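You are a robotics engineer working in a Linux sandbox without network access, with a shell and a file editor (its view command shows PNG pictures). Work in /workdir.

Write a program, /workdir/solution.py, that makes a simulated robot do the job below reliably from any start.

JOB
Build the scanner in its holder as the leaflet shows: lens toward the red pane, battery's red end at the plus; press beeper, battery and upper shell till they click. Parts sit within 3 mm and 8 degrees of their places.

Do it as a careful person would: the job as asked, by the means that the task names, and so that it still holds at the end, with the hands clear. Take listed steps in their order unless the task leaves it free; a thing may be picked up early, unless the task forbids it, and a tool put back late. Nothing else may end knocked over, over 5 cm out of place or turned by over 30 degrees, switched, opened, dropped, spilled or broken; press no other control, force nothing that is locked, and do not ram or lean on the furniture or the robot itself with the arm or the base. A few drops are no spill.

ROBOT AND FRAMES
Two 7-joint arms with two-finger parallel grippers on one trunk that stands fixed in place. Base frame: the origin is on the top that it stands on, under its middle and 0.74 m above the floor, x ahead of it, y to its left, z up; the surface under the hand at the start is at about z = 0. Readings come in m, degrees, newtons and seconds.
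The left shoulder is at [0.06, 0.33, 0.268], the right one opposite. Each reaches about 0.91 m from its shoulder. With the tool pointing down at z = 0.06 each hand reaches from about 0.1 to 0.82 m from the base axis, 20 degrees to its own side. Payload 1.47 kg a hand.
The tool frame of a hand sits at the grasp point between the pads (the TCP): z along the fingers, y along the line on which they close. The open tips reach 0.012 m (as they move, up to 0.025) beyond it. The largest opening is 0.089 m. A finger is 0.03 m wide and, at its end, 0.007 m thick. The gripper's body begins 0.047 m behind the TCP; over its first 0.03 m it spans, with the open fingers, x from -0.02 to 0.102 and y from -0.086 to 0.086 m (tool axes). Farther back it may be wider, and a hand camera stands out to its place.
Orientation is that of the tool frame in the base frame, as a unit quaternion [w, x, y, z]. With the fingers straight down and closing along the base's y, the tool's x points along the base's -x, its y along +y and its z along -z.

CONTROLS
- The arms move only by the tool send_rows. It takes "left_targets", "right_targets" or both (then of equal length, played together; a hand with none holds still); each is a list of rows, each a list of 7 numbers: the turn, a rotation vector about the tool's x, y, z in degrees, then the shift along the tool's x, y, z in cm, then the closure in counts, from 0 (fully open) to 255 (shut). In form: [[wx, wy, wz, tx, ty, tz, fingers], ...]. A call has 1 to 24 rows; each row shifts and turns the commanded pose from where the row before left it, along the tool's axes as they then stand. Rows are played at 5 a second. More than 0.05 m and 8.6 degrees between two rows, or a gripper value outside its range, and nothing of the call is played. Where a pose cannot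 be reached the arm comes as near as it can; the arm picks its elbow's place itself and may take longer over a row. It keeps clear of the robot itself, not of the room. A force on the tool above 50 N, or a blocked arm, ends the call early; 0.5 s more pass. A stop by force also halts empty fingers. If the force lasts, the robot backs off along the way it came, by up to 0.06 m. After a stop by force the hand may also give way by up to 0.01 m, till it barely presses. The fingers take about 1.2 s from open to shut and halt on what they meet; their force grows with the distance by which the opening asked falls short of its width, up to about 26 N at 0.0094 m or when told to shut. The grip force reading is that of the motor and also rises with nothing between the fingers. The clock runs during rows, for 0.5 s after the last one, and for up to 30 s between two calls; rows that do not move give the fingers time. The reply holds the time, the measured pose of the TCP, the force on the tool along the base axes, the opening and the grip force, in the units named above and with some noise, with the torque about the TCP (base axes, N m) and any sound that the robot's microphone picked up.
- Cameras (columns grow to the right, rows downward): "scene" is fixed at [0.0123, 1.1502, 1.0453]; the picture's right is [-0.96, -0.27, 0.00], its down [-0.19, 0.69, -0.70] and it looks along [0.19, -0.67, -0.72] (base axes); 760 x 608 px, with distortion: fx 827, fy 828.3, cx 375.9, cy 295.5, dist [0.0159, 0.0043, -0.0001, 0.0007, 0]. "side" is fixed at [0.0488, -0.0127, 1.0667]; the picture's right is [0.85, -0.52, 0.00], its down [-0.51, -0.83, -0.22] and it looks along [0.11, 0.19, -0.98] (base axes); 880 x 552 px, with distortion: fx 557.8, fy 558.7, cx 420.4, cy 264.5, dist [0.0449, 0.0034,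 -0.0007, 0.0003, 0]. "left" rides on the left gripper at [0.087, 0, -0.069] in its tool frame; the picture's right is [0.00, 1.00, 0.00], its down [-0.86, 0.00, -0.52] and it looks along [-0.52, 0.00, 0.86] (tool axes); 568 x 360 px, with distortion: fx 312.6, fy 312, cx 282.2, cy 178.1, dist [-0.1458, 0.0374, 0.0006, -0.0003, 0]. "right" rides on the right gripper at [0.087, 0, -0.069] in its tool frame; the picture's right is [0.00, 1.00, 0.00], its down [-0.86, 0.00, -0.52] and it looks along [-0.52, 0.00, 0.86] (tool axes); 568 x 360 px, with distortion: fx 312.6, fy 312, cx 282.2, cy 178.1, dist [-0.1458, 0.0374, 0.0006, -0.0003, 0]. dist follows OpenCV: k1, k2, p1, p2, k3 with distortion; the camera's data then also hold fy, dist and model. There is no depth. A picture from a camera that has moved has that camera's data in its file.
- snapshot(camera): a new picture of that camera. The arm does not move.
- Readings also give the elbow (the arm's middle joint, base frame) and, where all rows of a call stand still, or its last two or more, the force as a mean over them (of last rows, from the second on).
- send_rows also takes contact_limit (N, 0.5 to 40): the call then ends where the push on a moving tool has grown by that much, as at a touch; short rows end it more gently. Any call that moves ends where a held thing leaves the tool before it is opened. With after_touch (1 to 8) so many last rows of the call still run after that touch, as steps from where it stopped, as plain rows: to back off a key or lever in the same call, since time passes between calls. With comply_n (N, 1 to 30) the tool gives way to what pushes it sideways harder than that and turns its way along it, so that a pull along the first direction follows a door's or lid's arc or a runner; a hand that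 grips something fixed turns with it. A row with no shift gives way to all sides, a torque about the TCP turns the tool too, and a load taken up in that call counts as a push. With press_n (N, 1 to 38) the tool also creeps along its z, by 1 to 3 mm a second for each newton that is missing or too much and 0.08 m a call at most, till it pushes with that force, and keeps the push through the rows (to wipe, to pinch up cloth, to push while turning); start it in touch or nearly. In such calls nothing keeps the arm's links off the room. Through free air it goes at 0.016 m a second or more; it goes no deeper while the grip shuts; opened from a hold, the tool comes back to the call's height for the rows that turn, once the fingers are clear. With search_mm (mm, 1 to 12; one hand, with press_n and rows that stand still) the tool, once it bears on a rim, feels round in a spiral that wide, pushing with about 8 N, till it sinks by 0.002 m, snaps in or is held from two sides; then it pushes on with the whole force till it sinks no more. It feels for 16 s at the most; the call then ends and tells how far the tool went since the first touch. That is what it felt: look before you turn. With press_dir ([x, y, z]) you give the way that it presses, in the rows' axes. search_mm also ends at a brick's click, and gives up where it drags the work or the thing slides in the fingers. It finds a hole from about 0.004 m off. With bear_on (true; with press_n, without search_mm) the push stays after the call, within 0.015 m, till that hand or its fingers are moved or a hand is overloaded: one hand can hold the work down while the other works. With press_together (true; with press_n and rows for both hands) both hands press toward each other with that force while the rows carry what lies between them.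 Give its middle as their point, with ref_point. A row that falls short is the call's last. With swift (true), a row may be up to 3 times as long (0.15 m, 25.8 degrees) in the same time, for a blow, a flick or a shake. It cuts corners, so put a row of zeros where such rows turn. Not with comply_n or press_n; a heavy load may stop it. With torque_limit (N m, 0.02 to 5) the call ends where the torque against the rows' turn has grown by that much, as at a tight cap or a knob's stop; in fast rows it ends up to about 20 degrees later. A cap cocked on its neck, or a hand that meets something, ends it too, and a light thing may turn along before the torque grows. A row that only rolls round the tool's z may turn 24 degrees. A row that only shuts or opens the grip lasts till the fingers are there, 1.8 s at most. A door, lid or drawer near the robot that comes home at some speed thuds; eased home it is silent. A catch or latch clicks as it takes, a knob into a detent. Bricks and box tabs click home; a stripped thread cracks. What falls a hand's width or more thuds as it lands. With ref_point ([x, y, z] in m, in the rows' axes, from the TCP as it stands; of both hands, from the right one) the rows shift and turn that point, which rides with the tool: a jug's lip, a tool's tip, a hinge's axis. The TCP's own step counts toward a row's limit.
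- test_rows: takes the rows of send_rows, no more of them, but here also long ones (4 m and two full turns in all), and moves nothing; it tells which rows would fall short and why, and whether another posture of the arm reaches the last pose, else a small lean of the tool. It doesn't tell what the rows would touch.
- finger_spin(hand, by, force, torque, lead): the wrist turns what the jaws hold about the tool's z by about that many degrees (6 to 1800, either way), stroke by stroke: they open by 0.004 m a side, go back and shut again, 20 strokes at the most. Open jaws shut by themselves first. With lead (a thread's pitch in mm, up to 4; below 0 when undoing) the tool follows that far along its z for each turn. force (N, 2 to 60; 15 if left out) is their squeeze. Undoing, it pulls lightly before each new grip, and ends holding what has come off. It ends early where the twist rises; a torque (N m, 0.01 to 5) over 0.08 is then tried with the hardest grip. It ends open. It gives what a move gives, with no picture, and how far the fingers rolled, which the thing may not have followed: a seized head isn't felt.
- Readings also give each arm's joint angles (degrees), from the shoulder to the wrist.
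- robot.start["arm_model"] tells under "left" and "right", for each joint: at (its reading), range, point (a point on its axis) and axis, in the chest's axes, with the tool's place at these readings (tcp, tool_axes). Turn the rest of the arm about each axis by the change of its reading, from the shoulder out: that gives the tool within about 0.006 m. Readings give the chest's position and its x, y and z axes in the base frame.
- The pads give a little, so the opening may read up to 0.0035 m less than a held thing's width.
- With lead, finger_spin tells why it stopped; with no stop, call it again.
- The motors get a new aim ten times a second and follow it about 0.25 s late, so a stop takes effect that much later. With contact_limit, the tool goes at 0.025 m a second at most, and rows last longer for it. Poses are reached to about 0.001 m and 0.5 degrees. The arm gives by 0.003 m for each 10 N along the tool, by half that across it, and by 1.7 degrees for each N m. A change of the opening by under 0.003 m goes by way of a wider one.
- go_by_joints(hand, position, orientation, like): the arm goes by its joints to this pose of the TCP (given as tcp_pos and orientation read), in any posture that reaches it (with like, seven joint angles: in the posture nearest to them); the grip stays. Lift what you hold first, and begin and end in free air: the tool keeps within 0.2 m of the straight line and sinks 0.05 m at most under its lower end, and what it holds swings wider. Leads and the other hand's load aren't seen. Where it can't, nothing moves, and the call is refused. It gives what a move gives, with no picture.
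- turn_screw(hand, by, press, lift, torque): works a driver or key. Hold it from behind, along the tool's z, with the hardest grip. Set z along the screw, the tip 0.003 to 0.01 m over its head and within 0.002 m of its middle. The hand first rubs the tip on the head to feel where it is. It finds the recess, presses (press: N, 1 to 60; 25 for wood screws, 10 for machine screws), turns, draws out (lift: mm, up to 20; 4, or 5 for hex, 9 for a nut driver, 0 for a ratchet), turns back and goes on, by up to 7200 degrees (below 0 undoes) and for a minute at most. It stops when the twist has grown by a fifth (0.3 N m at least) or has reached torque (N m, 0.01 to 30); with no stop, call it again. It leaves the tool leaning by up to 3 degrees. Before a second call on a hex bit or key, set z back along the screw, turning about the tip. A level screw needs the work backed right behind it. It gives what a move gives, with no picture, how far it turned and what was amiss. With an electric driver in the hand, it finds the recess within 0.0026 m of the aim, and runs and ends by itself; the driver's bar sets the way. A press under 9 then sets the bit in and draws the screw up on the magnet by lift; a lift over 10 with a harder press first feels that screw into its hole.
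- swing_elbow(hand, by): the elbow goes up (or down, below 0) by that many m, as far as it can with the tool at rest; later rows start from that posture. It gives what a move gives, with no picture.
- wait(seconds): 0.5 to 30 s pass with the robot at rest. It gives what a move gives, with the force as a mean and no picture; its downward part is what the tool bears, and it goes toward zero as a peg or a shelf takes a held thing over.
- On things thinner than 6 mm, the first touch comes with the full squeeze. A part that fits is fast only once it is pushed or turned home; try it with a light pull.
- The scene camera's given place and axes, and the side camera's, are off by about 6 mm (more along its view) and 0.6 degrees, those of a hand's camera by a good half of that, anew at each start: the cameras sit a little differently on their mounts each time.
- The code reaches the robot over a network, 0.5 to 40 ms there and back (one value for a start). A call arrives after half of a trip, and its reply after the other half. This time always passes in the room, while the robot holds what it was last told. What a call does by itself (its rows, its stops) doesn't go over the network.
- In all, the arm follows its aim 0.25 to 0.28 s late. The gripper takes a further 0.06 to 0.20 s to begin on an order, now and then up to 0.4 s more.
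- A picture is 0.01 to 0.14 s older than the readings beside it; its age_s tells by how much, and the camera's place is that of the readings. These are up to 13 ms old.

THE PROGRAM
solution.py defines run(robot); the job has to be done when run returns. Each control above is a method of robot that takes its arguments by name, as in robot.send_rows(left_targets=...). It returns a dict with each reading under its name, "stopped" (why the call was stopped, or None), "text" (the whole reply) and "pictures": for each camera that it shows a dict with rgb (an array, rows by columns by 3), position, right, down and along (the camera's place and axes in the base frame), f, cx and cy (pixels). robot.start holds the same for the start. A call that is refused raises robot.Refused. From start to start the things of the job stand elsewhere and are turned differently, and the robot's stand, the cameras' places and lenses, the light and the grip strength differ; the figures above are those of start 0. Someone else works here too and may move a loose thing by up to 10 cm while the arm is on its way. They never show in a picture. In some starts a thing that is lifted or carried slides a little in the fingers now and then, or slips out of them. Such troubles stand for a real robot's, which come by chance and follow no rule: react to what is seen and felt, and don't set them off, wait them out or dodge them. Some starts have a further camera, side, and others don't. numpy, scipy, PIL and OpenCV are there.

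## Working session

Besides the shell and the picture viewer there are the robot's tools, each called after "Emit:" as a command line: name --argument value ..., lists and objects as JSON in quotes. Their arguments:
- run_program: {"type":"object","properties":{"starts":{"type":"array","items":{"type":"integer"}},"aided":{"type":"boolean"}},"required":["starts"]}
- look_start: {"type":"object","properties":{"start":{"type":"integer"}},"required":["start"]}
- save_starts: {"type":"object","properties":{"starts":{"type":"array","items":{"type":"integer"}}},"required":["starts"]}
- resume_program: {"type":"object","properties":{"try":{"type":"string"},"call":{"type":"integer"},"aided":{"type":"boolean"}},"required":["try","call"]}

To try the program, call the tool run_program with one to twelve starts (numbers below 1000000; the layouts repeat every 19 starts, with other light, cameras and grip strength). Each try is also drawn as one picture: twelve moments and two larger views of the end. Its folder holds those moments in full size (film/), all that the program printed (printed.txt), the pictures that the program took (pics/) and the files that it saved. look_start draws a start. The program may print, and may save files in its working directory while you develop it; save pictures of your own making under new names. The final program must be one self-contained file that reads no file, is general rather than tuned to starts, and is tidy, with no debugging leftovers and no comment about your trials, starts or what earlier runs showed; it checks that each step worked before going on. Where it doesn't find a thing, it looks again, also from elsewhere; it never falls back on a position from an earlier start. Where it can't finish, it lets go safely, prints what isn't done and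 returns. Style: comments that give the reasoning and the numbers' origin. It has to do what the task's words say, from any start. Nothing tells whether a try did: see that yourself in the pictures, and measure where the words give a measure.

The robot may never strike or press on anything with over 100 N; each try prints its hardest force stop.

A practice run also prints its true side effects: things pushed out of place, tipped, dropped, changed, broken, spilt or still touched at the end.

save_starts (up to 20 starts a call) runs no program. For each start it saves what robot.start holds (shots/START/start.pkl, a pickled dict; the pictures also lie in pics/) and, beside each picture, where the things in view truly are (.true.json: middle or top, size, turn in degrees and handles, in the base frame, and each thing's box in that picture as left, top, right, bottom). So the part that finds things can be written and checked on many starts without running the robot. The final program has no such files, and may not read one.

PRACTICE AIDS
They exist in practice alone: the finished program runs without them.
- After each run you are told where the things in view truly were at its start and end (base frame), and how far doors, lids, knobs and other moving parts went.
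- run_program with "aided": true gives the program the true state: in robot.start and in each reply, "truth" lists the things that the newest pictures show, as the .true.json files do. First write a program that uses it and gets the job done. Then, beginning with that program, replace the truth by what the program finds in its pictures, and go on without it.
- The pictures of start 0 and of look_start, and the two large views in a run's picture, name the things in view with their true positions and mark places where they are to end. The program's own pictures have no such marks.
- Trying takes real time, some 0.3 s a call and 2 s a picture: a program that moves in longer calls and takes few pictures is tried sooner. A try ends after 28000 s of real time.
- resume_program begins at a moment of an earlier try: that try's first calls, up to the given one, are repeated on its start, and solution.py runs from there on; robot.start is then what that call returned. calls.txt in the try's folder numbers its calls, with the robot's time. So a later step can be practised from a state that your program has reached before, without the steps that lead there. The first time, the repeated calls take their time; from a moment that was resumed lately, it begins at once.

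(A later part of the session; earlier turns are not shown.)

```bash
cd /workdir; cat src/s4b_fallen.py src/s5_kin.py src/s7_plan.py; cat src/mk.sh src/devhooks.py src/lib.py
```

```text
CHANCE = 0.3  # the share of edges that fit in a wrong pose


class Volume:
    """How much some views say, for each cell of a box of space, that a lost part is there (0 to 1).

    The views must know what is plain in them. Only a spot that has the part's colours in all views
    that show it gets near 1; the inside of the table and of known things gets 0.
    """

    def __init__(self, table, part, views, low, high, pitch):
        self.low, self.pitch = np.array(low), pitch
        points = np.stack(np.meshgrid(*map(np.arange, low, high, [pitch] * 3), indexing="ij"), -1)
        cells, points = points.shape[:3], np.float32(points).reshape(len(points), -1, 3)
        relief = Relief(table.others(part), margin=0)
        total, count = np.log(UNSEEN), 1
        for view in views:
            seen = view.shows(points)
            ray = (view.pose.t - points) / (view.pose.t - points)[..., 2:]
            for rise in (4, 8, 12, 17, 23):
                seen &= relief.gap(points + ray * rise * MM) > 0
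            like = np.max(list(view.likeness(part.colours, points).values()), 0)
            total, count = total + seen * np.log(like + 0.05), count + seen
        self.values = np.float32(np.exp(total / count) * (relief.gap(points) > -1.5 * MM)).reshape(cells)

    def blurred(self, by):
        return ndimage.gaussian_filter(self.values, by / self.pitch, mode="constant")

    def peaks(self, breadth):
        """The spots, clearest first, at which a thing so broad stands out."""
        peak = self.blurred(0.25 * breadth) - self.blurred(0.7 * breadth)
        found = (peak >= ndimage.maximum_filter(peak, int(2 * breadth / self.pitch))) & (peak > 0.03)
        note("      peaks", np.sort(peak[found])[::-1][:6])
        return self.low + self.pitch * np.argwhere(found)[np.argsort(-peak[found])]

    def climb(self, part, R, t, random):
        """Jiggle many poses (R, middle t) of the part, keeping each change that brings more of its
        edges into the filled cells. Returns them with their scores."""
        size = np.linalg.norm(part.size)
        chosen = random.permutation(len(part.points))[:120]
        edges = (part.points - 0.6 * self.pitch * (part.n1 + part.n2) - part.middle)[chosen]
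        for blur, turn, shift in ((0.06, 14, 0.08), (0.03, 6, 0.04), (0.015, 3, 0.015)):
            values, score = self.blurred(blur * size), np.zeros(len(R))
            for step in range(50):
                reach = random.random((2, len(R), 1)) * (step > 0)
                R2 = Rotation.from_rotvec(random.normal(size=t.shape) * turn * reach[0], degrees=True).as_matrix() @ R
                t2 = t + random.normal(size=t.shape) * shift * size * reach[1]
                cells = np.round((R2 @ edges.T + (t2 - self.low)[..., None]) / self.pitch).astype(int)
                new = values.take(np.ravel_multi_index(cells.swapaxes(0, 1), values.shape, "clip")).mean(1)
                better = new > score
                R[better], t[better], score[better] = R2[better], t2[better], new[better]
        return R, t, score


def leads(table, part, views):
    """Spots anywhere on the table at which a lost part may lie."""
    breadth = np.sqrt(np.sort(part.size)[:2].prod())
    pitch = max(3.5 * MM, breadth / 6)
    return Volume(table, part, views, (*TABLE[::2], -pitch), (*TABLE[1::2], 0.065), pitch).peaks(max(breadth, 0.012))


def locate(table, part, views, spot, random):
    """(merit, pose) of a part that lies anyhow near a spot, from views of several sides."""
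    size, others = np.linalg.norm(part.size), table.others(part, spot)
    reach = 0.7 * size + 0.01
    volume = Volume(table, part, views, np.maximum(spot - reach, (-1, -1, -0.006)),
                    np.minimum(spot + reach, (1, 1, 0.085)), max(size / 45, 0.8 * MM))
    R = np.array([spin(UP, yaw) @ rest.R for stage in RESTS for rest in stage for yaw in range(0, 360, 15)])
    R = np.vstack([R, Rotation.random(150, random).as_matrix()])
    R, t, score = volume.climb(part, R, np.tile(spot, (len(R), 1)), random)
    # Outlines do not tell a boxy part's faces apart, so the best few are tried with all faces swapped.
    best = np.argsort(-score)[:12:4]
    more = (R[best, None] @ QUARTER_TURNS).reshape(-1, 3, 3), t[best].repeat(len(QUARTER_TURNS), 0)
    R, t, score = map(np.concatenate, zip((R, t, score), volume.climb(part, *more, random)))
    guesses = []
    for i in np.argsort(-score)[:np.sum(score > 0.85 * score.max())]:
        pose = part.unrolled(Pose(R[i], t[i] - R[i] @ part.middle))
        if len(guesses) < 36 and not any(part.is_near(pose, guess, 0.15 * size, 20) for guess in guesses):
            guesses.append(pose)

    def shown(pose):
        return sum(len(part.visible(pose, view, others)) for view in views)

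    def rate(pose, loose):
        """Of two poses that fit equally well, the one that accounts for more edges is right."""
        pose, share = refine(part, pose, views, loose, (5, 3, 2, 1.5), others)
        share = CHANCE + (share - CHANCE) * shown(pose) / usual
        return share + np.mean([Finder.rate(part, pose, view) for view in views]), pose

    usual = max(np.median([shown(pose) for pose in guesses]), len(part.points) / 2)
    fits = sorted((rate(pose, (3, 3, 3, 8, 8, 8)) for pose in guesses), key=lambda fit: -fit[0])
    for fit in fits[:4]:
        note(f"      fit {len(guesses)} {score.max():.2f} {fit[0]:.2f} {sp(fit[1])}")
    merit, pose = fits[0][0], part.unrolled(fits[0][1])
    # What lies flat on something flat is known more exactly from that than from the pictures.
    middle = pose(part.middle)
    rest = max((rest for stage in RESTS for rest in stage), key=lambda rest: rest.R[2] @ pose.R[2])
    flat = Pose.flat(0, 0, 0, (pose * rest.inv()).yaw) * rest
    flat = standing(part, flat.shifted(middle - flat(part.middle)), table.floor(middle))
    if part.is_near(pose, flat, 3 * MM, 10):
        rating, flat = rate(flat, FLAT)
        note(f"      flat {rating:.2f} {sp(flat)}")
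        if rating > merit - 0.2:
            return merit, flat
    return merit, pose


# -------------------------------------------------------------------------------------------------
# The arms

class Kinematics:
    """Forward and inverse kinematics of one arm, from the robot's own arm model."""

    def __init__(self, model, chest, chest_axes):
        frame = np.array(chest_axes, float).T
        self.at = np.array(model["at"], float)
        self.low, self.high = np.array(model["range"], float).T
        self.points = np.array(model["point"], float) @ frame.T + chest
        self.axes = unit(np.array(model["axis"], float) @ frame.T)
        self.tcp = frame @ np.array(model["tcp"], float) + chest
        self.tool = Rotation.from_matrix(frame @ np.array(model["tool_axes"], float).T).as_matrix()
        self.shoulder = self.points[0]

    def links(self, q):
        """The motion (R, t) of each link away from the model's posture, for a stack of postures."""
        turns = spin(self.axes, np.asarray(q, float) - self.at)
        R, t, out = np.eye(3), np.zeros(3), []
        for j in range(7):
            turn = turns[..., j, :, :]
            t = t + apply(R, self.points[j] - apply(turn, self.points[j]))
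            R = R @ turn
            out.append((R, t))
        return out

    def forward(self, q):
        R, t = self.links(q)[6]
        return apply(R, self.tcp) + t, R @ self.tool

    def inverse(self, p, R, step=5.0):
        """Postures within the joint ranges that reach a pose, one family member per step of joint 7.

        With joint 7 given, the wrist's middle is known. Its distance from the shoulder gives the
        elbow's angle, and the elbow's swing follows from axes 5 and 6 being square to each other.
        """
        a, S, E, W0 = self.axes, self.shoulder, self.points[3], self.points[4]
        q7 = np.arange(self.low[6], self.high[6] + 1e-6, step)
        back = spin(a[6], self.at[6] - q7)
        G = R @ self.tool.T @ back
        W = p + apply(R @ self.tool.T, apply(back, W0 - self.points[6]) + self.points[6] - self.tcp)
        upper, fore = S - E, W0 - E
        lu, lf = np.linalg.norm(upper), np.linalg.norm(fore)
        cosine = (lu ** 2 + lf ** 2 - dot(W - S, W - S)) / (2 * lu * lf)
        now = angle_about(a[3], upper, fore)
        d4 = np.sign(now) * np.degrees(np.arccos(np.clip(cosine, -1, 1))) - now
        R4 = spin(a[3], d4)
        u, v = unit(apply(R4, fore) - upper), unit(W - S)
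        n = unit(np.cross(u, v))
        R0 = spin(n, angle_about(n, u, v))
        f, a6 = apply(R0 @ R4, a[4]), apply(G, a[5])
        C = dot(f, v) * dot(a6, v)
        A, B = dot(f, a6) - C, dot(np.cross(v, f), a6)
        ratio = -C / np.maximum(np.hypot(A, B), 1e-9)
        valid = (abs(cosine) < 1) & (abs(ratio) < 1)
        found = []
        for swing in (1, -1):
            R3 = spin(v, np.degrees(np.arctan2(B, A) + swing * np.arccos(np.clip(ratio, -1, 1)))) @ R0
            rest = np.swapaxes(R3 @ R4, 1, 2) @ G
            d5 = angle_about(a[4], a[5], apply(rest, a[5]))
            d6 = angle_about(a[5], a[4], apply(spin(a[4], -d5) @ rest, a[4]))
            a3 = apply(R3, a[2])
            for sign in (1, -1):
                d2 = sign * np.degrees(np.arccos(np.clip(dot(a[0], a3), -1, 1))) - self.at[1]
                R2 = spin(a[1], d2)
                d1 = angle_about(a[0], apply(R2, a[2]), a3)
                d3 = angle_about(a[2], a[1], apply(np.swapaxes(spin(a[0], d1) @ R2, 1, 2) @ R3, a[1]))
                q = self.at + np.stack([d1, d2, d3, d4, d5, d6, q7 - self.at[6]], 1)
                middle = (self.low + self.high) / 2
                q = middle + wrap(q - middle)
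                found.append(q[valid & np.all((q >= self.low) & (q <= self.high), 1)])
        return np.vstack(found)


# -------------------------------------------------------------------------------------------------
# Choosing how to take a part

class Grip:
    """A way to hold a part: the tool's pose in the part's frame, the width between the pads, and
    the way up in which it can be set down."""

    def __init__(self, part, tool, width, rest=Pose()):
        self.part, self.tool, self.width, self.rest = part, tool, width, rest
        # Once the part is held: its pose in the tool frame as the camera sees it, and whether it has slid.
        self.seen, self.slid = None, False


# One arm's way to a part: its pose, how much wider than it the fingers open, the posture above it.
Reach = namedtuple("Reach", "cost arm grip pose spare q")
SPARES = (16 * MM, 10 * MM, 5 * MM)
# With the fingertips on the table, the box opposite the camera touches it a little past the largest
# lean and the camera past the smallest. The two differ by 90 degrees, just enough to stand a part up.
LEANS = (0, 15, -15, 30, -25, 42, -35, 55)
TIP_GAP = 0.8 * MM  # that the fingertips keep from what lies under them


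def seating_grips(part, lean):
    """The grips with which a part goes into its seat. Leaning fingers go less deep, to keep their
    lower corner off the shell's rim."""
    back = Pose(t=(0, 0, -tip_reach(part.width)))
    return [Grip(part, part.grip * hand_pose(UP * abs(angle) * 0.2 * MM, heading, angle) * back, part.width)
            for heading in (0, 180) for angle in {lean, -lean}]


def tipped(rest, axes):
    """The way up nearest to a rest in which a hand with these axes, in the part's frame, can let go."""
    x, _, z = (rest.R @ axes)[2]
    lean = np.degrees(np.arctan2(x, -z))
    return rest * Pose(spin(axes[:, 1], np.clip(lean, min(LEANS), max(LEANS)) - lean))


class Planner:
    """Plans how one part gets from where it lies to its goal."""

    def __init__(self, cell, part, goal):
        self.arms, self.table, self.part, self.goal = cell.arms, cell.table, part, goal
        self.relief = Relief(self.table.others(part), margin=1)
        # Near an arm's own column the elbow cannot fold far enough unless the hand leans a little.
        self.seats = [seat._replace(cost=seat.cost + lean / 8) for lean in (0, 12) for grip in seating_grips(part, lean)
                      for arm in self.arms if goal for seat in self.reach(arm, grip, goal, 4 * MM)]

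    @staticmethod
    def reach(arm, grip, pose, spare):
        hand = pose * grip.tool
        cost, q = arm.plan([above(hand)] + [backed_off(hand, h) for h in (*BENDS[::-1], 0)], grip.width + spare)
        return [] if q is None else [Reach(cost, arm, grip, pose, spare, q)]

    def is_free(self, hand, widths):
        """Whether the hand gets to this pose, with these openings, without touching other things."""
        return all(hand_gap(self.relief, backed_off(hand, height), width) > -0.3 * MM
                   for height in ((0, 0.018, BENDS[1]) if hand.tilt < 175 else (0,)) for width in widths)

    def picks(self, arms, grip, pose):
        """The ways to come down on the part with this grip, with the fingers clear of its neighbours."""
        for spare in SPARES:
            if self.is_free(pose * grip.tool, (grip.width, grip.width + spare)):
                return [pick for arm in arms for pick in self.reach(arm, grip, pose, spare)]
        return []

    def direct(self, pose):
        """The best (pick, seat) with one arm and one grip, or None."""
        ways = [(pick, seat) for seat in self.seats if pose.tilt < 0.5 for twin in self.part.twins(pose)
                for pick in self.picks([seat.arm], seat.grip, twin)]
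        # Changing arms costs time, and a narrow opening leaves less room for error.
        return min(ways, default=None,
                   key=lambda way: way[0].cost + way[1].cost + 0.3 * way[0].arm.is_parked() - 100 * way[0].spare)

    def pinches(self, pose, axes, rest):
        """(merit, grip) of the best grips with these tool axes: a central one, and one set off to
        each side. The merit is the length of the part's edges on a pad, in mm, less some penalties."""
        part, release = self.part, tipped(rest, axes)
        # A part rights itself from half the angle at which it would tip over, and stands a fall of
        # about 1 mm for each 6 degrees of that angle.
        tipping = np.degrees(np.arctan2(*(part.size @ abs(np.c_[np.cross(rest.R[2], axes[:, 1]), rest.R[2]]))))
        if release.gap(rest)[1] > tipping / 2:
            return []
        points, centre = part.points @ axes, part.grip.t @ axes
        spots = grid(centre[0] + np.arange(-30, 31, 1.5) * MM, points[:, 2].min() + np.arange(1, 30) * MM)
        x, z = spots.reshape(-1, 2, 1).transpose(1, 0, 2)
        # Only the middle of a pad's width is counted on.
        spanned = (abs(points[:, 0] - x) < 17 * MM) & (points[:, 2] < z + 1.5 * MM)
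        held = (abs(points[:, 0] - x) < 15 * MM) & (points[:, 2] < z)
        low, high = (side * np.where(spanned, side * points[:, 1], 1).min(1, keepdims=True) for side in (1, -1))
        touch = 1.2 * np.minimum((held & (points[:, 1] < low + 0.6 * MM)).sum(1),
                                 (held & (points[:, 1] > high - 0.6 * MM)).sum(1))
        x, z, low, high, touch = (a[(touch > 3) & (high - low < 0.06)[:, 0]] for a in (x, z, low, high, touch))

        def pads(spare):
            px, py, pz = box_points(np.array([(-15.5 * MM, 0, -0.016), (15.5 * MM, 0.0075 + spare / 2, 0)]), (11, 4, 3)).T
            return np.hstack([np.dstack([x + px, y, z + pz]) for y in (high + py, low - py)]) @ axes.T

        # Where the fingers meet the table first, the part has to fall the rest of the way.
        fall = np.maximum(TIP_GAP - standing(part, release)(pads(0))[..., 2].min(1), 0) / MM
        merit = np.max([np.where(self.relief.gap(pose(pads(spare))).min(1) > TIP_GAP - 0.3 * MM, 500 * spare, -np.inf)
                        for spare in SPARES], 0)
        merit += np.where(fall < tipping / 6, np.minimum(touch, 25) - 1.5 * fall - release.gap(rest)[1] / 5, -np.inf)
        found = []
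        for aside in (0, 9 * MM, -9 * MM) if np.isfinite(merit).any() else ():
            i = np.argmax(merit - (1500 if aside else 200) * abs(x[:, 0] - centre[0] - aside))
            width = high[i, 0] - low[i, 0]
            tcp = axes @ (x[i, 0], low[i, 0] + width / 2, z[i, 0] - tip_reach(width))
            if all(np.linalg.norm(tcp - grip.tool.t) > 4 * MM for _, grip in found):
                found.append((merit[i] - 400 * abs(aside), Grip(part, Pose(axes, tcp), width, rest)))
        return found

    def handles(self, pose, stage):
        """The picks, best first, after which the part can be set down in a rest of that stage."""
        found = []
        for y in np.vstack([pose.R.T, -pose.R.T]):
            if abs(y[2]) > 0.65:
                continue
            z = unit(y * y[2] - UP)
            for lean in LEANS:
                axes = pose.R.T @ np.c_[np.cross(y, z), y, z] @ spin([0, 1, 0], lean)
                for merit, grip in (way for rest in RESTS[stage] if abs(rest.R[2] @ axes[:, 1]) < 0.1
                                    for way in self.pinches(pose, axes, rest)):
                    found += [(pick.cost + abs(lean) / 25 - merit / 5, pick) for pick in self.picks(self.arms, grip, pose)]
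        return [pick for _, pick in sorted(found, key=lambda way: way[0])]

    def free_spots(self, near):
        """Spots on the mat with room round them for the part and the fingers, nearest first."""
        spots = np.dstack([grid(np.arange(0.17, 0.48, 0.03), np.arange(-0.36, 0.58, 0.03)), np.zeros((32, 11))])
        spots = spots.reshape(-1, 3)
        radius = np.linalg.norm(self.part.corners[:, :2], axis=1).max()
        room = np.minimum(self.relief.room(spots), self.table.distance(spots) - 0.05) - radius
        spots, room = spots[room > 0.02], room[room > 0.02]
        cost = np.linalg.norm(spots - near, axis=1) + 3 * np.maximum(0.05 - room, 0)
        chosen = []
        for spot in spots[np.argsort(cost)]:
            if all(np.linalg.norm(spot - other) > 0.055 for other in chosen):
                chosen.append(spot)
        return chosen[:8]

    def puts(self, arm, grip, near):
        """Ways to set the gripped part down on free spots. Their poses are those in which it comes to
        rest, and their grips tell where the hand is against those when it lets go."""
        part, spare = self.part, SPARES[0]
        hand = standing(part, tipped(grip.rest, grip.tool.R)) * grip.tool
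        hand = hand.raised(max(TIP_GAP - lowest_tip(hand, grip.width), 0))
        rest = standing(part, grip.rest)
        grip = Grip(part, rest.inv() * hand, grip.width)
        for spot in self.free_spots(near):
            poses = [Pose.flat(*spot, yaw) * rest for yaw in range(0, 360, 30)]
            found = [put for pose in poses if self.is_free(pose * grip.tool, [grip.width + spare])
                     for put in self.reach(arm, grip, pose, spare)]
            yield from sorted(found, key=lambda put: put.cost)[:6]

    def relay(self, pose):
        """A (pick, put) that leaves the part as near to upright as can be, and handy for the next
        step. None if there is none."""
        for stage in range(len(RESTS)):
            for pick in self.handles(pose, stage)[:12]:
                for put in self.puts(pick.arm, pick.grip, (pose.t + 2 * self.goal.t) / 3):
                    if put.cost < 3 and self.is_handy(put.pose, stage):
                        return pick, put
        return None

    def is_handy(self, pose, stage):
        """Whether the part can be seated from there, or be brought a stage on, with reach to spare."""
        picks = self.handles(pose, stage - 1) if stage else self.direct(pose) or ()
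        return any(pick.cost < 1 + stage / 2 for pick in picks[:1])
#!/bin/bash
# mk.sh dev [extra files] | final
cd /workdir/src
if [ "$1" = final ]; then cat s[0-9]*_*.py | grep -v '^ *note(' > ../solution.py; else shift; cat s[0-9]*_*.py devhooks.py "$@" > ../solution.py; fi
python3 -c "import ast;ast.parse(open('../solution.py').read())" && wc -l ../solution.py


# ---- development hooks ----
import pickle, time, os
np.set_printoptions(suppress=True, precision=2, linewidth=200)
TRUTH, N, CUR = {}, [0, 0], ["start"]
NAMES = {LOWER: 'lower scanner shell', ENGINE: 'scan engine', PANE: 'red scanner pane', LENS: 'green lamp lens', BOARD: 'green circuit board', BEEPER: 'black beeper', SWITCH: 'white trigger switch', TRIGGER: 'orange trigger', BATTERY: 'blue battery', CONTACT: 'charging contact plate', UPPER: 'upper scanner shell', RACK: 'small parts rack', FULL_RACK: 'small parts rack'}
KEYS = dict({p.name: p for p in PARTS}, holder=HOLDER, rack=RACK, leaflet=LEAFLET)
LOG = [None]
def note(*a):
    if LOG[0]: print(*a, file=LOG[0], flush=True)
    else: print(*a)
def sp(p): return "none" if p is None else f"{p.t*1000} yaw {p.yaw:.1f} tilt {p.tilt:.1f}"
def sm(m): return f"mount {m.fix.t*1000} {Rotation.from_matrix(m.fix.R).as_rotvec(degrees=True)}"
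def middle_of(shape): return (shape.corners.min(0) + shape.corners.max(0)) / 2
def versus(shape, pose):
    t = TRUTH.get(NAMES.get(shape))
    if t is None or pose is None: return ""
    per = getattr(shape, 'period', 360)
    return f"<err {(pose(middle_of(shape)) - t['centre'])*1000} yaw {(pose.yaw - t['yaw'] + per/2) % per - per/2:.1f} tilt {t['tilt']}>"
def true_slip(arm):
    t = TRUTH.get(NAMES[arm.load.part])
    if t is None: return ""
    return f"{(arm.pose.inv()(t['centre']) - arm.load.tool.inv()(middle_of(arm.load.part)))*1000} tilt {t['tilt']}"
def install():
    LOG[0] = open('log.txt', 'w'); _print = __import__('builtins').print
    def both(*a, **k):
        if 'file' not in k: _print(*a, file=LOG[0], flush=True)
        _print(*a, **k)
    globals()['print'] = both
    _call, _look, _build_in = Cell.call, Arm.look, Job.build_in
    def call(self, control, **k):
        r = _call(self, control, **k); N[0] += 1
        for t in r.get('truth', []) or []: TRUTH[t['name']] = t
        ex = [l for l in r['text'].split('\n') if not l.startswith(('left', 'right', 'clock', 'chest')) and control in ('send_rows', 'wait') and 'stopped in' not in l] + [l for l in r['text'].split('\n') if 'heard' in l and control == 'go_by_joints']
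        if (r['stopped'] and 'as much as was asked' not in r['stopped']) or ex: note('      call', N[0], control, (r['stopped'] or '')[:110], ex)
        return r
    def look(self):
        v = _look(self); N[1] += 1
        pickle.dump(dict(pictures={self.name: self.cell.reading['pictures'][self.name]}, reading={k: x for k, x in self.cell.reading.items() if k not in ('pictures', 'truth', 'arm_model')}, truth=dict(TRUTH), fix=(self.mount.fix.R, self.mount.fix.t), free=np.packbits(v.free), places=places_of(self.cell), load=self.load and (self.load.part.name, self.load.tool.R, self.load.tool.t), caller=__import__('sys')._getframe(1).f_code.co_name), open(f'{CUR[0].replace(" ", "")}_{N[1]:03d}.pkl', 'wb'))
        note(f"      pic {N[1]} call {N[0]}")
        return v
    def build_in(self, part):
        CUR[0] = part.name; note('=====', part.name, 'call', N[0], 'clock', self.cell.reading['clock'], 'cpu', round(time.process_time()))
        pickle.dump(dict(places=places_of(self.cell), fix=[(a.mount.fix.R, a.mount.fix.t) for a in self.arms], rest=[a.rest for a in self.arms], closure=[a.closure for a in self.arms], truth=TRUTH, first=FIRST[0], hv=(self.holder_views[0].name, [{k: x for k, x in v.__dict__.items() if k in ('rgb', 'focal', 'centre', 'dist', 'free', 'posture')} | dict(given=(v.given.R, v.given.t), hand=(v.hand.R, v.hand.t)) for v in self.holder_views[1]]), done=[p.name for p in self.done], N=N), open(f'state{N[0]}.pk', 'wb'))
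        return _build_in(self, part)
    Cell.call, Arm.look, Job.build_in = call, look, build_in
def places_of(cell): return {n: (cell.table.places[s].R, cell.table.places[s].t) for n, s in KEYS.items() if s in cell.table.places}
FIRST, RESUME, STOP, _run = [None], None, None, run
def restore(robot, path):
    S = pickle.load(open(path, 'rb')); FIRST[0] = robot.start = S['first']; job = Job(robot); N[:] = S['N']; TRUTH.update(S['truth'])
    job.cell.call('wait', seconds=0.5); job.places.update({KEYS[n]: Pose(*p) for n, p in S['places'].items()}); job.done += [KEYS[n] for n in S['done']]
    for a, f, r, c in zip(job.arms, S['fix'], S['rest'], S['closure']): a.mount.fix = Pose(*f); a.rest = r; a.closure = c
    if 'hv' in S:
        arm = next(a for a in job.arms if a.name == S['hv'][0]); views = []
        for d in S['hv'][1]:
            v = View(job.cell.reading['pictures'][arm.name] if arm.name in job.cell.reading['pictures'] else S['first']['pictures'][arm.name], arm.mount); v.__dict__.update(d); v.given, v.hand = Pose(*d['given']), Pose(*d['hand']); v.image = cv2.GaussianBlur(v.rgb.astype(np.float32), (0, 0), 0.6); views.append(v)
        job.holder_views = arm, views
    return job
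def run(robot):
    install()
    if RESUME:
        job = restore(robot, RESUME)
        for part in PARTS[len(job.done):STOP]: job.build_in(part)
        return job.withdraw()
    FIRST[0] = {k: v for k, v in robot.start.items() if k != 'pictures'}; FIRST[0]['pictures'] = {k: robot.start['pictures'][k] for k in ('left', 'right')}
    for t in robot.start.get('truth', []): TRUTH[t['name']] = t
    _run(robot)
    print('END clock', 'cpu', round(time.process_time()))
import sys,glob,pickle,os,time
for f in sorted(glob.glob('/workdir/src/s[0-9]*_*.py')): exec(compile(open(f).read(),f,'exec'))
exec(compile(open('/workdir/src/devhooks.py').read(),'devhooks','exec'))
np.set_printoptions(suppress=True,precision=2,linewidth=170)
sys.path.append('/workdir');from mont import mont
def load(run,pat='*'):
    out=[]
    for f in sorted(glob.glob(f'/workdir/runs/{run}/{pat}_[0-9][0-9][0-9].pkl'),key=lambda f:f[-7:]):
        d=pickle.load(open(f,'rb'));h=list(d['pictures'])[0];m=Mount();m.fix=Pose(*d['fix']);v=View(d['pictures'][h],m)
        v.free=np.unpackbits(d['free'])[:v.free.size].reshape(v.free.shape)>0;v.name=os.path.basename(f)[:-4];v.arm=h;v.d=d
        w,x,y,z=d['reading'][h+'_orientation'];v.hand=Pose(Rotation.from_quat([x,y,z,w]).as_matrix(),d['reading'][h+'_tcp_pos']);v.width=d['reading'][h+'_width'];out.append(v)
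    return out
def tpose(t): return Pose.flat(*t['centre'][:2],t['centre'][2]-t['size'][2]/2,t['yaw'])
def draw(items,view,scale=2,g=0.6,crop=None,others=()):
    im=cv2.resize((255*(view.rgb[...,::-1]/255.)**g).astype(np.uint8),None,fx=scale,fy=scale,interpolation=cv2.INTER_CUBIC);U=[]
    for shape,pose in items:
        keep=shape.visible(pose,view,others);uv=(view.project(pose(shape.points[keep]))+.5)*scale-.5;U.append(uv)
        for u in uv: cv2.circle(im,(int(u[0]*16),int(u[1]*16)),10,(255,0,255),-1,cv2.LINE_AA,4)
    if crop:
        U=np.vstack(U);c=(U.min(0)+U.max(0))/2 if len(U) else np.array([284,180])*scale
        im=cv2.getRectSubPix(im,(int(crop[0]*scale),int(crop[1]*scale)),(int(c[0])+.5,int(c[1])+.5))
    return im
SH={'lower scanner shell':LOWER,'upper scanner shell':UPPER,'scan engine':ENGINE,'green circuit board':BOARD,'black beeper':BEEPER,'white trigger switch':SWITCH,'orange trigger':TRIGGER,'small parts rack':RACK,'leaflet':LEAFLET,'red scanner pane':PANE,'green lamp lens':LENS,'charging contact plate':CONTACT,'blue battery':BATTERY}
NAME={v:k for k,v in SH.items()}
```

```bash
cd /workdir; cat src/s6_arm.py
```

```text
FINGERS_DOWN = np.diag([-1.0, 1.0, -1.0])
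# The gripper, measured: its opening (mm) at each closure, and how far the tips then reach beyond
# the TCP, from touching the table.
COUNTS = (250, 225, 210, 190, 170, 150, 100, 0)
OPENINGS = (1.7, 10.4, 15.9, 22.7, 29.8, 36.8, 54.0, 88.8)
TIP_REACH = (24.7, 25.0, 25.2, 25.3, 25.1, 24.6, 22.5, 12.5)
OPEN, SHUT = 0.0888, 255
TRAVEL_HEIGHT = 0.125  # of the TCP: a held part then clears the finished scanner by 4 cm
BENDS = (0.008, 0.033)  # the heights at which the way out from a grip bends
# Balls that wrap the gripper: x, y, z in the tool frame and radius. The last three stand for the
# camera, its bracket and the box opposite it.
HAND_BALLS = np.array([(0, 0, -0.20, 0.042), (0, 0, -0.155, 0.042), (0, 0.02, -0.11, 0.04),
                       (0, -0.02, -0.11, 0.04), (0, 0.03, -0.07, 0.026), (0, -0.03, -0.07, 0.026),
                       (0.09, 0, -0.078, 0.024), (0.058, 0, -0.11, 0.02), (-0.052, 0, -0.11, 0.028)])
# The same for the robot's own stand at the base origin: foot, bracket and the pole that leans back.
STAND_BALLS = np.array([(0, 0, 0.02, 0.045), (0, 0, 0.06, 0.04)]
                       + [(x, 0, 0.095, 0.028) for x in (0.035, 0, -0.04, -0.07)]
                       + [(-0.01 - 0.2 * (z - 0.1), 0, z, 0.018) for z in np.arange(0.13, 0.9, 0.03)])
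STILL = np.zeros(6)


class Dropped(Failed):
    """The held part has left the fingers."""


def tip_reach(width):
    return float(np.interp(width / MM, OPENINGS, TIP_REACH)) * MM


def hand_pose(position, heading, lean=0.0):
    """Fingers down with the camera's side toward heading; lean swings the camera up and over."""
    return Pose(spin(UP, heading - 180) @ spin([0, 1, 0], lean) @ FINGERS_DOWN, position)


def backed_off(hand, height):
    """The hand so much higher on its way out: up along the pads' faces out of a slot, then a little
    back along the fingers, which keeps a leaning hand off what it leans away from, then straight up."""
    y = hand.R[:, 1]
    slant = -y[:2] * y[2] / (1 - y[2] ** 2) * min(height, BENDS[0])
    return hand.shifted(np.r_[slant - hand.R[:2, 2] * (np.clip(height, *BENDS) - BENDS[0]), height])


def above(hand):
    return backed_off(hand, TRAVEL_HEIGHT - hand.t[2])


def finger_boxes(width):
    """(low, high) corners, in the tool frame, of boxes that wrap both fingers: pad, rib and linkage."""
    tip = tip_reach(width) / MM
    spans = [(15.5, 0, 7.5, 0, 45), (15, 0, 14, 15, 50), (20, 2, 24, 32, 70), (20, 10, 50, 47, 70)]
    return [(np.array([(-x, y0, tip - z1), (x, y1, tip - z0)]) * MM + (0, width / 2, 0)) * (1, side, 1)
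            for x, y0, y1, z0, z1 in spans for side in (1, -1)]


def box_points(box, counts):
    return np.stack(np.meshgrid(*map(np.linspace, *box, counts)), -1).reshape(-1, 3)


def lowest_tip(hand, width):
    return min(hand(box_points(box, (2, 2, 2)))[:, 2].min() for box in finger_boxes(width)[:2])


def hand_gap(relief, pose, width):
    """How far fingers and gripper stay above the things on the table."""
    fingers = np.vstack([box_points(box, (17, 6, 8)) for box in finger_boxes(width)])
    bottoms = [pose(ball[:3]) + ball[3] * np.c_[circle(0, 0, 0.6, 8), np.full(8, -1.0)] for ball in HAND_BALLS]
    return relief.gap(np.vstack([pose(fingers), *bottoms])).min()


class Arm:
    """One arm. rest is its posture while the other works; load is the part in its fingers."""

    def __init__(self, cell, name):
        start = cell.reading
        self.cell, self.name, self.mount = cell, name, Mount()
        self.kin = kin = Kinematics(start["arm_model"][name], np.array(start["chest position"]), start["chest axes"])
        self.side = np.sign(kin.shoulder[1])
        self.closure, self.rest, self.load = 0, self.q, None
        self.barred = []  # poses that looked reachable but are not
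        self.hand_in_camera = View(start["pictures"][name], self.mount).given.inv() * self.pose
        S, E, W, a = kin.shoulder, kin.points[3], kin.points[4], kin.axes
        upper, fore = unit(kin.points[2] - S), a[4] * np.sign(a[4] @ (E - W))
        # (link, middle, radius) of the balls that wrap the arm, sized from the pictures:
        # 0-5 column and shoulder, 6-10 upper arm and elbow, 11-14 forearm, 15-17 wrist.
        self.balls = [(0, S - UP * d, 0.05) for d in (0.06, 0.11, 0.16, 0.207)]
        self.balls += [(0, S + a[1] * d, 0.055) for d in (-0.045, 0.045)]
        self.balls += [(1, S + upper * d, 0.05) for d in (0.08, 0.15, 0.22)]
        self.balls += [(2, E + a[3] * d, 0.055) for d in (-0.04, 0.04)]
        self.balls += [(4, W + fore * d, 0.05) for d in (0.28, 0.21, 0.14, 0.07)]
        self.balls += [(5, W + a[5] * d, 0.045) for d in (-0.025, 0.025)]
        self.balls += [(6, kin.tcp - kin.tool[:, 2] * 0.25, 0.045)]

    def read(self, what):
        return self.cell.reading[f"{self.name}_{what}"]

    @property
    def q(self):
        return np.array(self.read("joint angles"), float)

    @property
    def pose(self):
        w, x, y, z = self.read("orientation")
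        return Pose(Rotation.from_quat([x, y, z, w]).as_matrix(), self.read("tcp_pos"))

    @property
    def width(self):
        return self.read("width")

    @property
    def other(self):
        return next(arm for arm in self.cell.arms if arm is not self)

    # Planning

    def body(self, q, width=OPEN):
        """Middles and radii of the balls round arm (0-17), hand (18-26) and fingers (27-32)."""
        links = self.kin.links(q)
        arm = [apply(links[k][0], c) + links[k][1] for k, c, _ in self.balls]
        fingers = [(0, s * (width / 2 + out), z, r) for s in (1, -1)
                   for out, z, r in ((0.017, -0.04, 0.024), (0, -0.005, 0.018), (0, 0.017, 0.018))]
        hand = np.vstack([HAND_BALLS, fingers])
        R, t = links[6]
        tool = [apply(R, self.kin.tool @ c + self.kin.tcp) + t for c in hand[:, :3]]
        return np.stack(arm + tool, -2), np.r_[[r for _, _, r in self.balls], hand[:, 3]]

    def clearance(self, q, width):
        """The least gap to the room, the stand, the resting other arm and itself, for each posture."""
        c, r = self.body(q, width)
        other, other_radii = self.other.body(self.other.rest)

        def gap(own, middles, radii):
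            return np.linalg.norm(c[:, own, None] - middles, axis=-1) - r[own, None] - radii

        # The robot refuses to come nearer to itself than 38 mm (other arm) and 24 mm (own column) by
        # these balls, as test_rows shows; to the camera and the fingers it allows a little less.
        moving, wrist, hand = slice(6, None), slice(15, None), slice(18, None)
        spared = np.r_[np.zeros(24), np.full(3, 0.018), np.full(6, 0.008)]
        gaps = [gap(moving, other, other_radii + 0.038) + spared[moving, None],
                gap(moving, STAND_BALLS[:, :3], STAND_BALLS[:, 3]),
                gap(wrist, c[:, None, :8], r[:8] + 0.024) + spared[wrist, None],
                gap(hand, c[:, None, 11:13], r[11:13]),
                c[:, 6:18, 2] - r[6:18] - 0.03,
                c[:, 18:27, 2] - r[18:27] - 0.004,
                self.cell.table.distance(c[:, moving]) - r[moving]]
        return np.min([g.reshape(len(c), -1).min(1) for g in gaps], 0)

    def strain(self, q):
        """How poor a posture is for straight moves: near a joint's end, or near a singular one."""
        spare = np.minimum(q - self.kin.low, self.kin.high - q)
        cost = (np.clip(1 - spare / (30, 30, 30, 14, 20, 20, 30), 0, 1) ** 2).sum(1) * 6
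        cost += 6 * np.clip(1 - abs(q[:, 5]) / 28, 0, 1) ** 2 + 3 * np.clip(1 - q[:, 3] / 45, 0, 1) ** 2
        return cost + (q[:, 2] / 70) ** 2  # a swung elbow is kept for places that need it

    def postures(self, pose, width):
        """The clear postures for a pose and their costs."""
        q = self.kin.inverse(pose.t, pose.R)
        q = q[(abs(q[:, 2]) < 120) & (q[:, 5] > 10)]
        if not len(q):
            return q, np.zeros(0)
        room = self.clearance(q, width)
        cost = self.strain(q) + 2 * np.clip(1 - room / 0.03, 0, 1) ** 2
        return q[room > 0.004], cost[room > 0.004]

    def plan(self, poses, width=OPEN):
        """The cost and the first posture of the best way through poses that follow each other closely."""
        q, cost = self.postures(poses[-1], width)
        for pose in poses[-2::-1]:
            if len(q):
                before, own = self.postures(pose, width)
                jump = abs(before[:, None] - q).max(2)
                q, cost = before, own + np.where(jump < 50, cost + (jump / 50) ** 2, np.inf).min(1)
        barred = any(np.less(poses[-1].gap(pose), (0.015, 8)).all() for pose in self.barred)
        if barred or not np.isfinite(cost).any():
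            return np.inf, None
        return cost.min() / len(poses), q[cost.argmin()]

    def viewpoints(self, spot, count, height, lean):
        """Poses at that height from which the camera looks at a spot, from up to so many sides."""
        camera, found = self.hand_in_camera.inv(), []
        for side in bearing(spot - self.kin.shoulder) + (np.arange(count) - (count - 1) / 2) * 360 / count:
            for more, turn in itertools.product((0, 15, 30), (0, 15, -15, 30, -30)):
                hand = hand_pose((0, 0, height), side + turn, lean + more)
                eye, axis = hand(camera.t), hand.R @ camera.R[:, 2]
                hand = hand.shifted(spot - eye - axis * (spot[2] - eye[2]) / axis[2])
                if self.plan([hand])[0] < 5:
                    found.append(hand)
                    break
        # Going round from the nearer end saves the wrist a whole turn.
        return min(found, found[::-1], key=lambda poses: len(poses) and poses[0].gap(self.pose)[1])

    def is_clear(self, a, b):
        """Whether the straight way between two postures keeps off everything."""
        q = np.linspace(a, b, int(abs(b - a).max() / 4) + 3)
        room, height = self.clearance(q, self.width), self.kin.forward(q)[0][:, 2]
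        # Ends that are tight themselves may be left and reached as tightly.
        inward = np.minimum(np.linalg.norm(q - a, axis=1), np.linalg.norm(q - b, axis=1))
        need = np.minimum(min(room[0], room[-1]) - 0.003 + inward * 0.0005, 0.02)
        return bool(np.all(room >= need) and height.min() >= min(height[0], height[-1], TRAVEL_HEIGHT) - 0.012)

    def route(self, goal):
        """Postures that lead to the goal: straight if that is clear, else by random detours."""
        start = self.q
        if self.is_clear(start, goal):
            return [goal]
        spread = np.maximum(abs(goal - start) * 0.3, (25, 20, 15, 25, 20, 25, 30))
        vias = (start + goal) / 2 + self.cell.random.normal(size=(400, 7)) * spread
        vias = vias[np.all((vias > self.kin.low + 5) & (vias < self.kin.high - 5), 1)]
        vias = vias[(self.clearance(vias, self.width) > 0.03) & (self.kin.forward(vias)[0][:, 2] > TRAVEL_HEIGHT)]
        vias = sorted(vias, key=lambda v: np.linalg.norm(v - start) + np.linalg.norm(v - goal))
        outward, inward = [], []
        for via in vias[:150]:
            out, back = self.is_clear(start, via), self.is_clear(via, goal)
            if out and back:
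                return [via, goal]
            outward += [via] * out
            inward += [via] * back
        for a in outward[:12]:
            for b in inward[:12]:
                if self.is_clear(a, b):
                    return [a, b, goal]
        raise Failed(f"the {self.name} arm finds no clear way")

    # Moving

    def call(self, control, **arguments):
        """Send a control; returns why it stopped early, if it did."""
        stopped = self.cell.call(control, **arguments)["stopped"] or ""
        if self.load and "left the tool" in stopped:
            self.cell.call("wait", seconds=1.5)  # the fingers close if they really are empty
        if self.load and self.width < 2.5 * MM:
            part, self.load, self.cell.lost_at = self.load.part, None, self.pose.t
            raise Dropped(f"the {part.name} slipped out of the fingers")
        return stopped

    def go_by_joints(self, q, pose=None):
        """One joint move, split where the tool would swing wide, so the robot takes it as planned."""
        way = self.kin.forward(np.linspace(self.q, q, 9))[0]
        if np.linalg.norm(way - np.linspace(way[0], way[-1], 9), axis=1).max() > 0.15:
            self.go_by_joints((self.q + q) / 2)
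            return self.go_by_joints(q, pose)
        pose = pose or Pose(*self.kin.forward(q)[::-1])
        x, y, z, w = Rotation.from_matrix(pose.R).as_quat()
        try:
            self.call("go_by_joints", hand=self.name, position=pose.t.tolist(), orientation=[w, x, y, z],
                      like=q.tolist())
        except self.cell.robot.Refused as refusal:
            note("      REFUSED", self.q, q, str(refusal)[:150])
            # Rows can trace the same way; only the elbow is then left to the robot.
            for p, R in zip(*self.kin.forward(np.linspace(self.q, q, int(abs(q - self.q).max() / 25) + 2)[1:-1])):
                self.move(Pose(R, p), step=0.04, settle=0)
            self.move(pose, step=0.04)
        if self.pose.gap(pose)[0] > 0.01:
            raise Failed(f"the {self.name} arm was stopped on its way")

    def travel(self, pose, q=None):
        """Go to a pose in free air, with the other arm out of the way."""
        if q is None:
            q = self.plan([pose], self.width)[1]
        if q is None:
            raise Failed(f"the {self.name} arm cannot get there")
        self.other.park()
        self.rise()
        for via in self.route(q)[:-1]:
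            self.go_by_joints(via)
        self.go_by_joints(q, pose)

    def park(self):
        if not self.is_parked():
            self.rise()
            for via in self.route(self.rest):
                self.go_by_joints(via)
            self.rest = self.q

    def is_parked(self):
        return abs(self.q - self.rest).max() < 10

    def rise(self, height=TRAVEL_HEIGHT):
        climb = height - self.pose.t[2]
        if climb > 0.01:
            bends = [backed_off(self.pose, h) for h in BENDS if h < climb]
            self.move(backed_off(self.pose, climb), by=bends, settle=0)

    def targets(self, rows):
        return {self.name + "_targets": [[*map(float, row), self.closure] for row in rows]}

    def send(self, rows, **options):
        return self.call("send_rows", **self.targets(rows), **options)

    def check_way(self, target):
        """Ask the robot about the way down to a target, since its own limits are known only roughly."""
        rows = self.rows_through([backed_off(target, h) for h in BENDS[::-1]] + [target], 0.012)
        answer = self.cell.robot.test_rows(**self.targets(rows))["text"]
        if "fall short" in answer:
            self.barred.append(target)
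            note("      BARRED", answer)
            raise Failed(f"the {self.name} arm cannot reach down there")

    def rows_to(self, start, target, step, most=23):
        """Equal rows along the straight way between two poses."""
        distance, angle = start.gap(target)
        count = int(np.clip(np.ceil(max(distance / step, angle / 7)), 1, most))
        turn = Rotation.from_matrix(start.R.T @ target.R).as_rotvec() / count
        shift = start.R.T @ (target.t - start.t) / count
        return [np.r_[np.degrees(turn), 100 * Rotation.from_rotvec(-k * turn).apply(shift)] for k in range(count)]

    def rows_through(self, poses, step):
        return [row for a, b in zip([self.pose, *poses], poses) for row in self.rows_to(a, b, step, 18)]

    def move(self, target, step=0.025, settle=1, by=()):
        """A straight move in free air, or one by way of some near poses; settle adds still rows so
        that the arm has arrived on return."""
        for _ in range(3):
            stopped = self.send(self.rows_through([*by, target], step) + [STILL] * settle)
            # Leaving a part that was only pressed can count as losing it, which ends the call.
            if "left the tool" not in stopped:
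                break
            by = ()
        if self.pose.gap(target)[0] > 0.01:
            raise Failed(f"the {self.name} arm was stopped on its way")

    def align(self, target):
        """Move, then correct once: the joints' friction leaves up to 1 mm after each move."""
        self.move(target)
        if self.pose.gap(target)[0] > 0.6 * MM:
            self.move(Pose(target.R, (self.pose.t + target.t) / 2))

    def feel(self, target, limit, step=0.0015):
        """Move gently toward a target; tells whether something stopped the hand by that force."""
        return "force" in self.send(self.rows_to(self.pose, target, step), contact_limit=limit)

    def push(self, force):
        """Push straight down till that force is met. The arm gives by 0.3 mm a newton on the way."""
        return self.feel(self.pose.raised(-(4 + 0.35 * force) * MM), force, step=0.001 if force > 14 else 0.0015)

    def set_fingers(self, closure):
        self.closure = int(round(closure))
        self.send([STILL] * 2)

    def open_to(self, width):
        self.load = None
        self.set_fingers(np.interp(width / MM, OPENINGS, COUNTS))

    def look(self):
        """A picture from the hand's camera, with the robot itself masked out."""
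        view = View(self.cell.call("snapshot", camera=self.name)["pictures"][self.name], self.mount)
        view.hand, view.posture = view.given * self.hand_in_camera, self.q
        for box in finger_boxes(self.width):
            view.cover(view.hand(box_points(box, (2, 2, 2))))
        balls = [STAND_BALLS] + [np.c_[arm.body(arm.q)][:18 if arm is self else None] for arm in self.cell.arms]
        for *middle, radius in np.vstack(balls):
            view.cover_ball(middle, radius + 0.004)
        return view

    def look_from(self, pose, q=None):
        """Go there and take a picture, with the empty fingers wide open and so out of the way."""
        self.travel(pose, q)
        if self.closure:
            self.set_fingers(0)
        return self.look()


class Cell:
    """The robot with its newest readings, and its table."""

    def __init__(self, robot):
        self.robot, self.reading, self.clicks = robot, dict(robot.start), 0
        self.lost_at = None  # where a part last left the fingers
        self.random = np.random.default_rng(0)
        self.table = Table()
        self.arms = [Arm(self, "left"), Arm(self, "right")]
        # The flanges that hold stand and arms to the table, and the plugs behind the arms.
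        fixed = [Prism(circle(0, 0, 50), 0, 15)]
        for x, y, _ in (arm.kin.shoulder / MM for arm in self.arms):
            fixed += [Prism(circle(x, y, 64), 0, 15), block(x - 115, x, y - 30, y + 30, 0, 65, None)]
        self.table.places[Shape(fixed, spacing=50)] = Pose()

    def call(self, control, **arguments):
        reply = getattr(self.robot, control)(**arguments)
        self.reading.update(reply)
        self.clicks += any("heard" in line and ("snap" in line or "click" in line) for line in reply["text"].split("\n"))
        return reply
```

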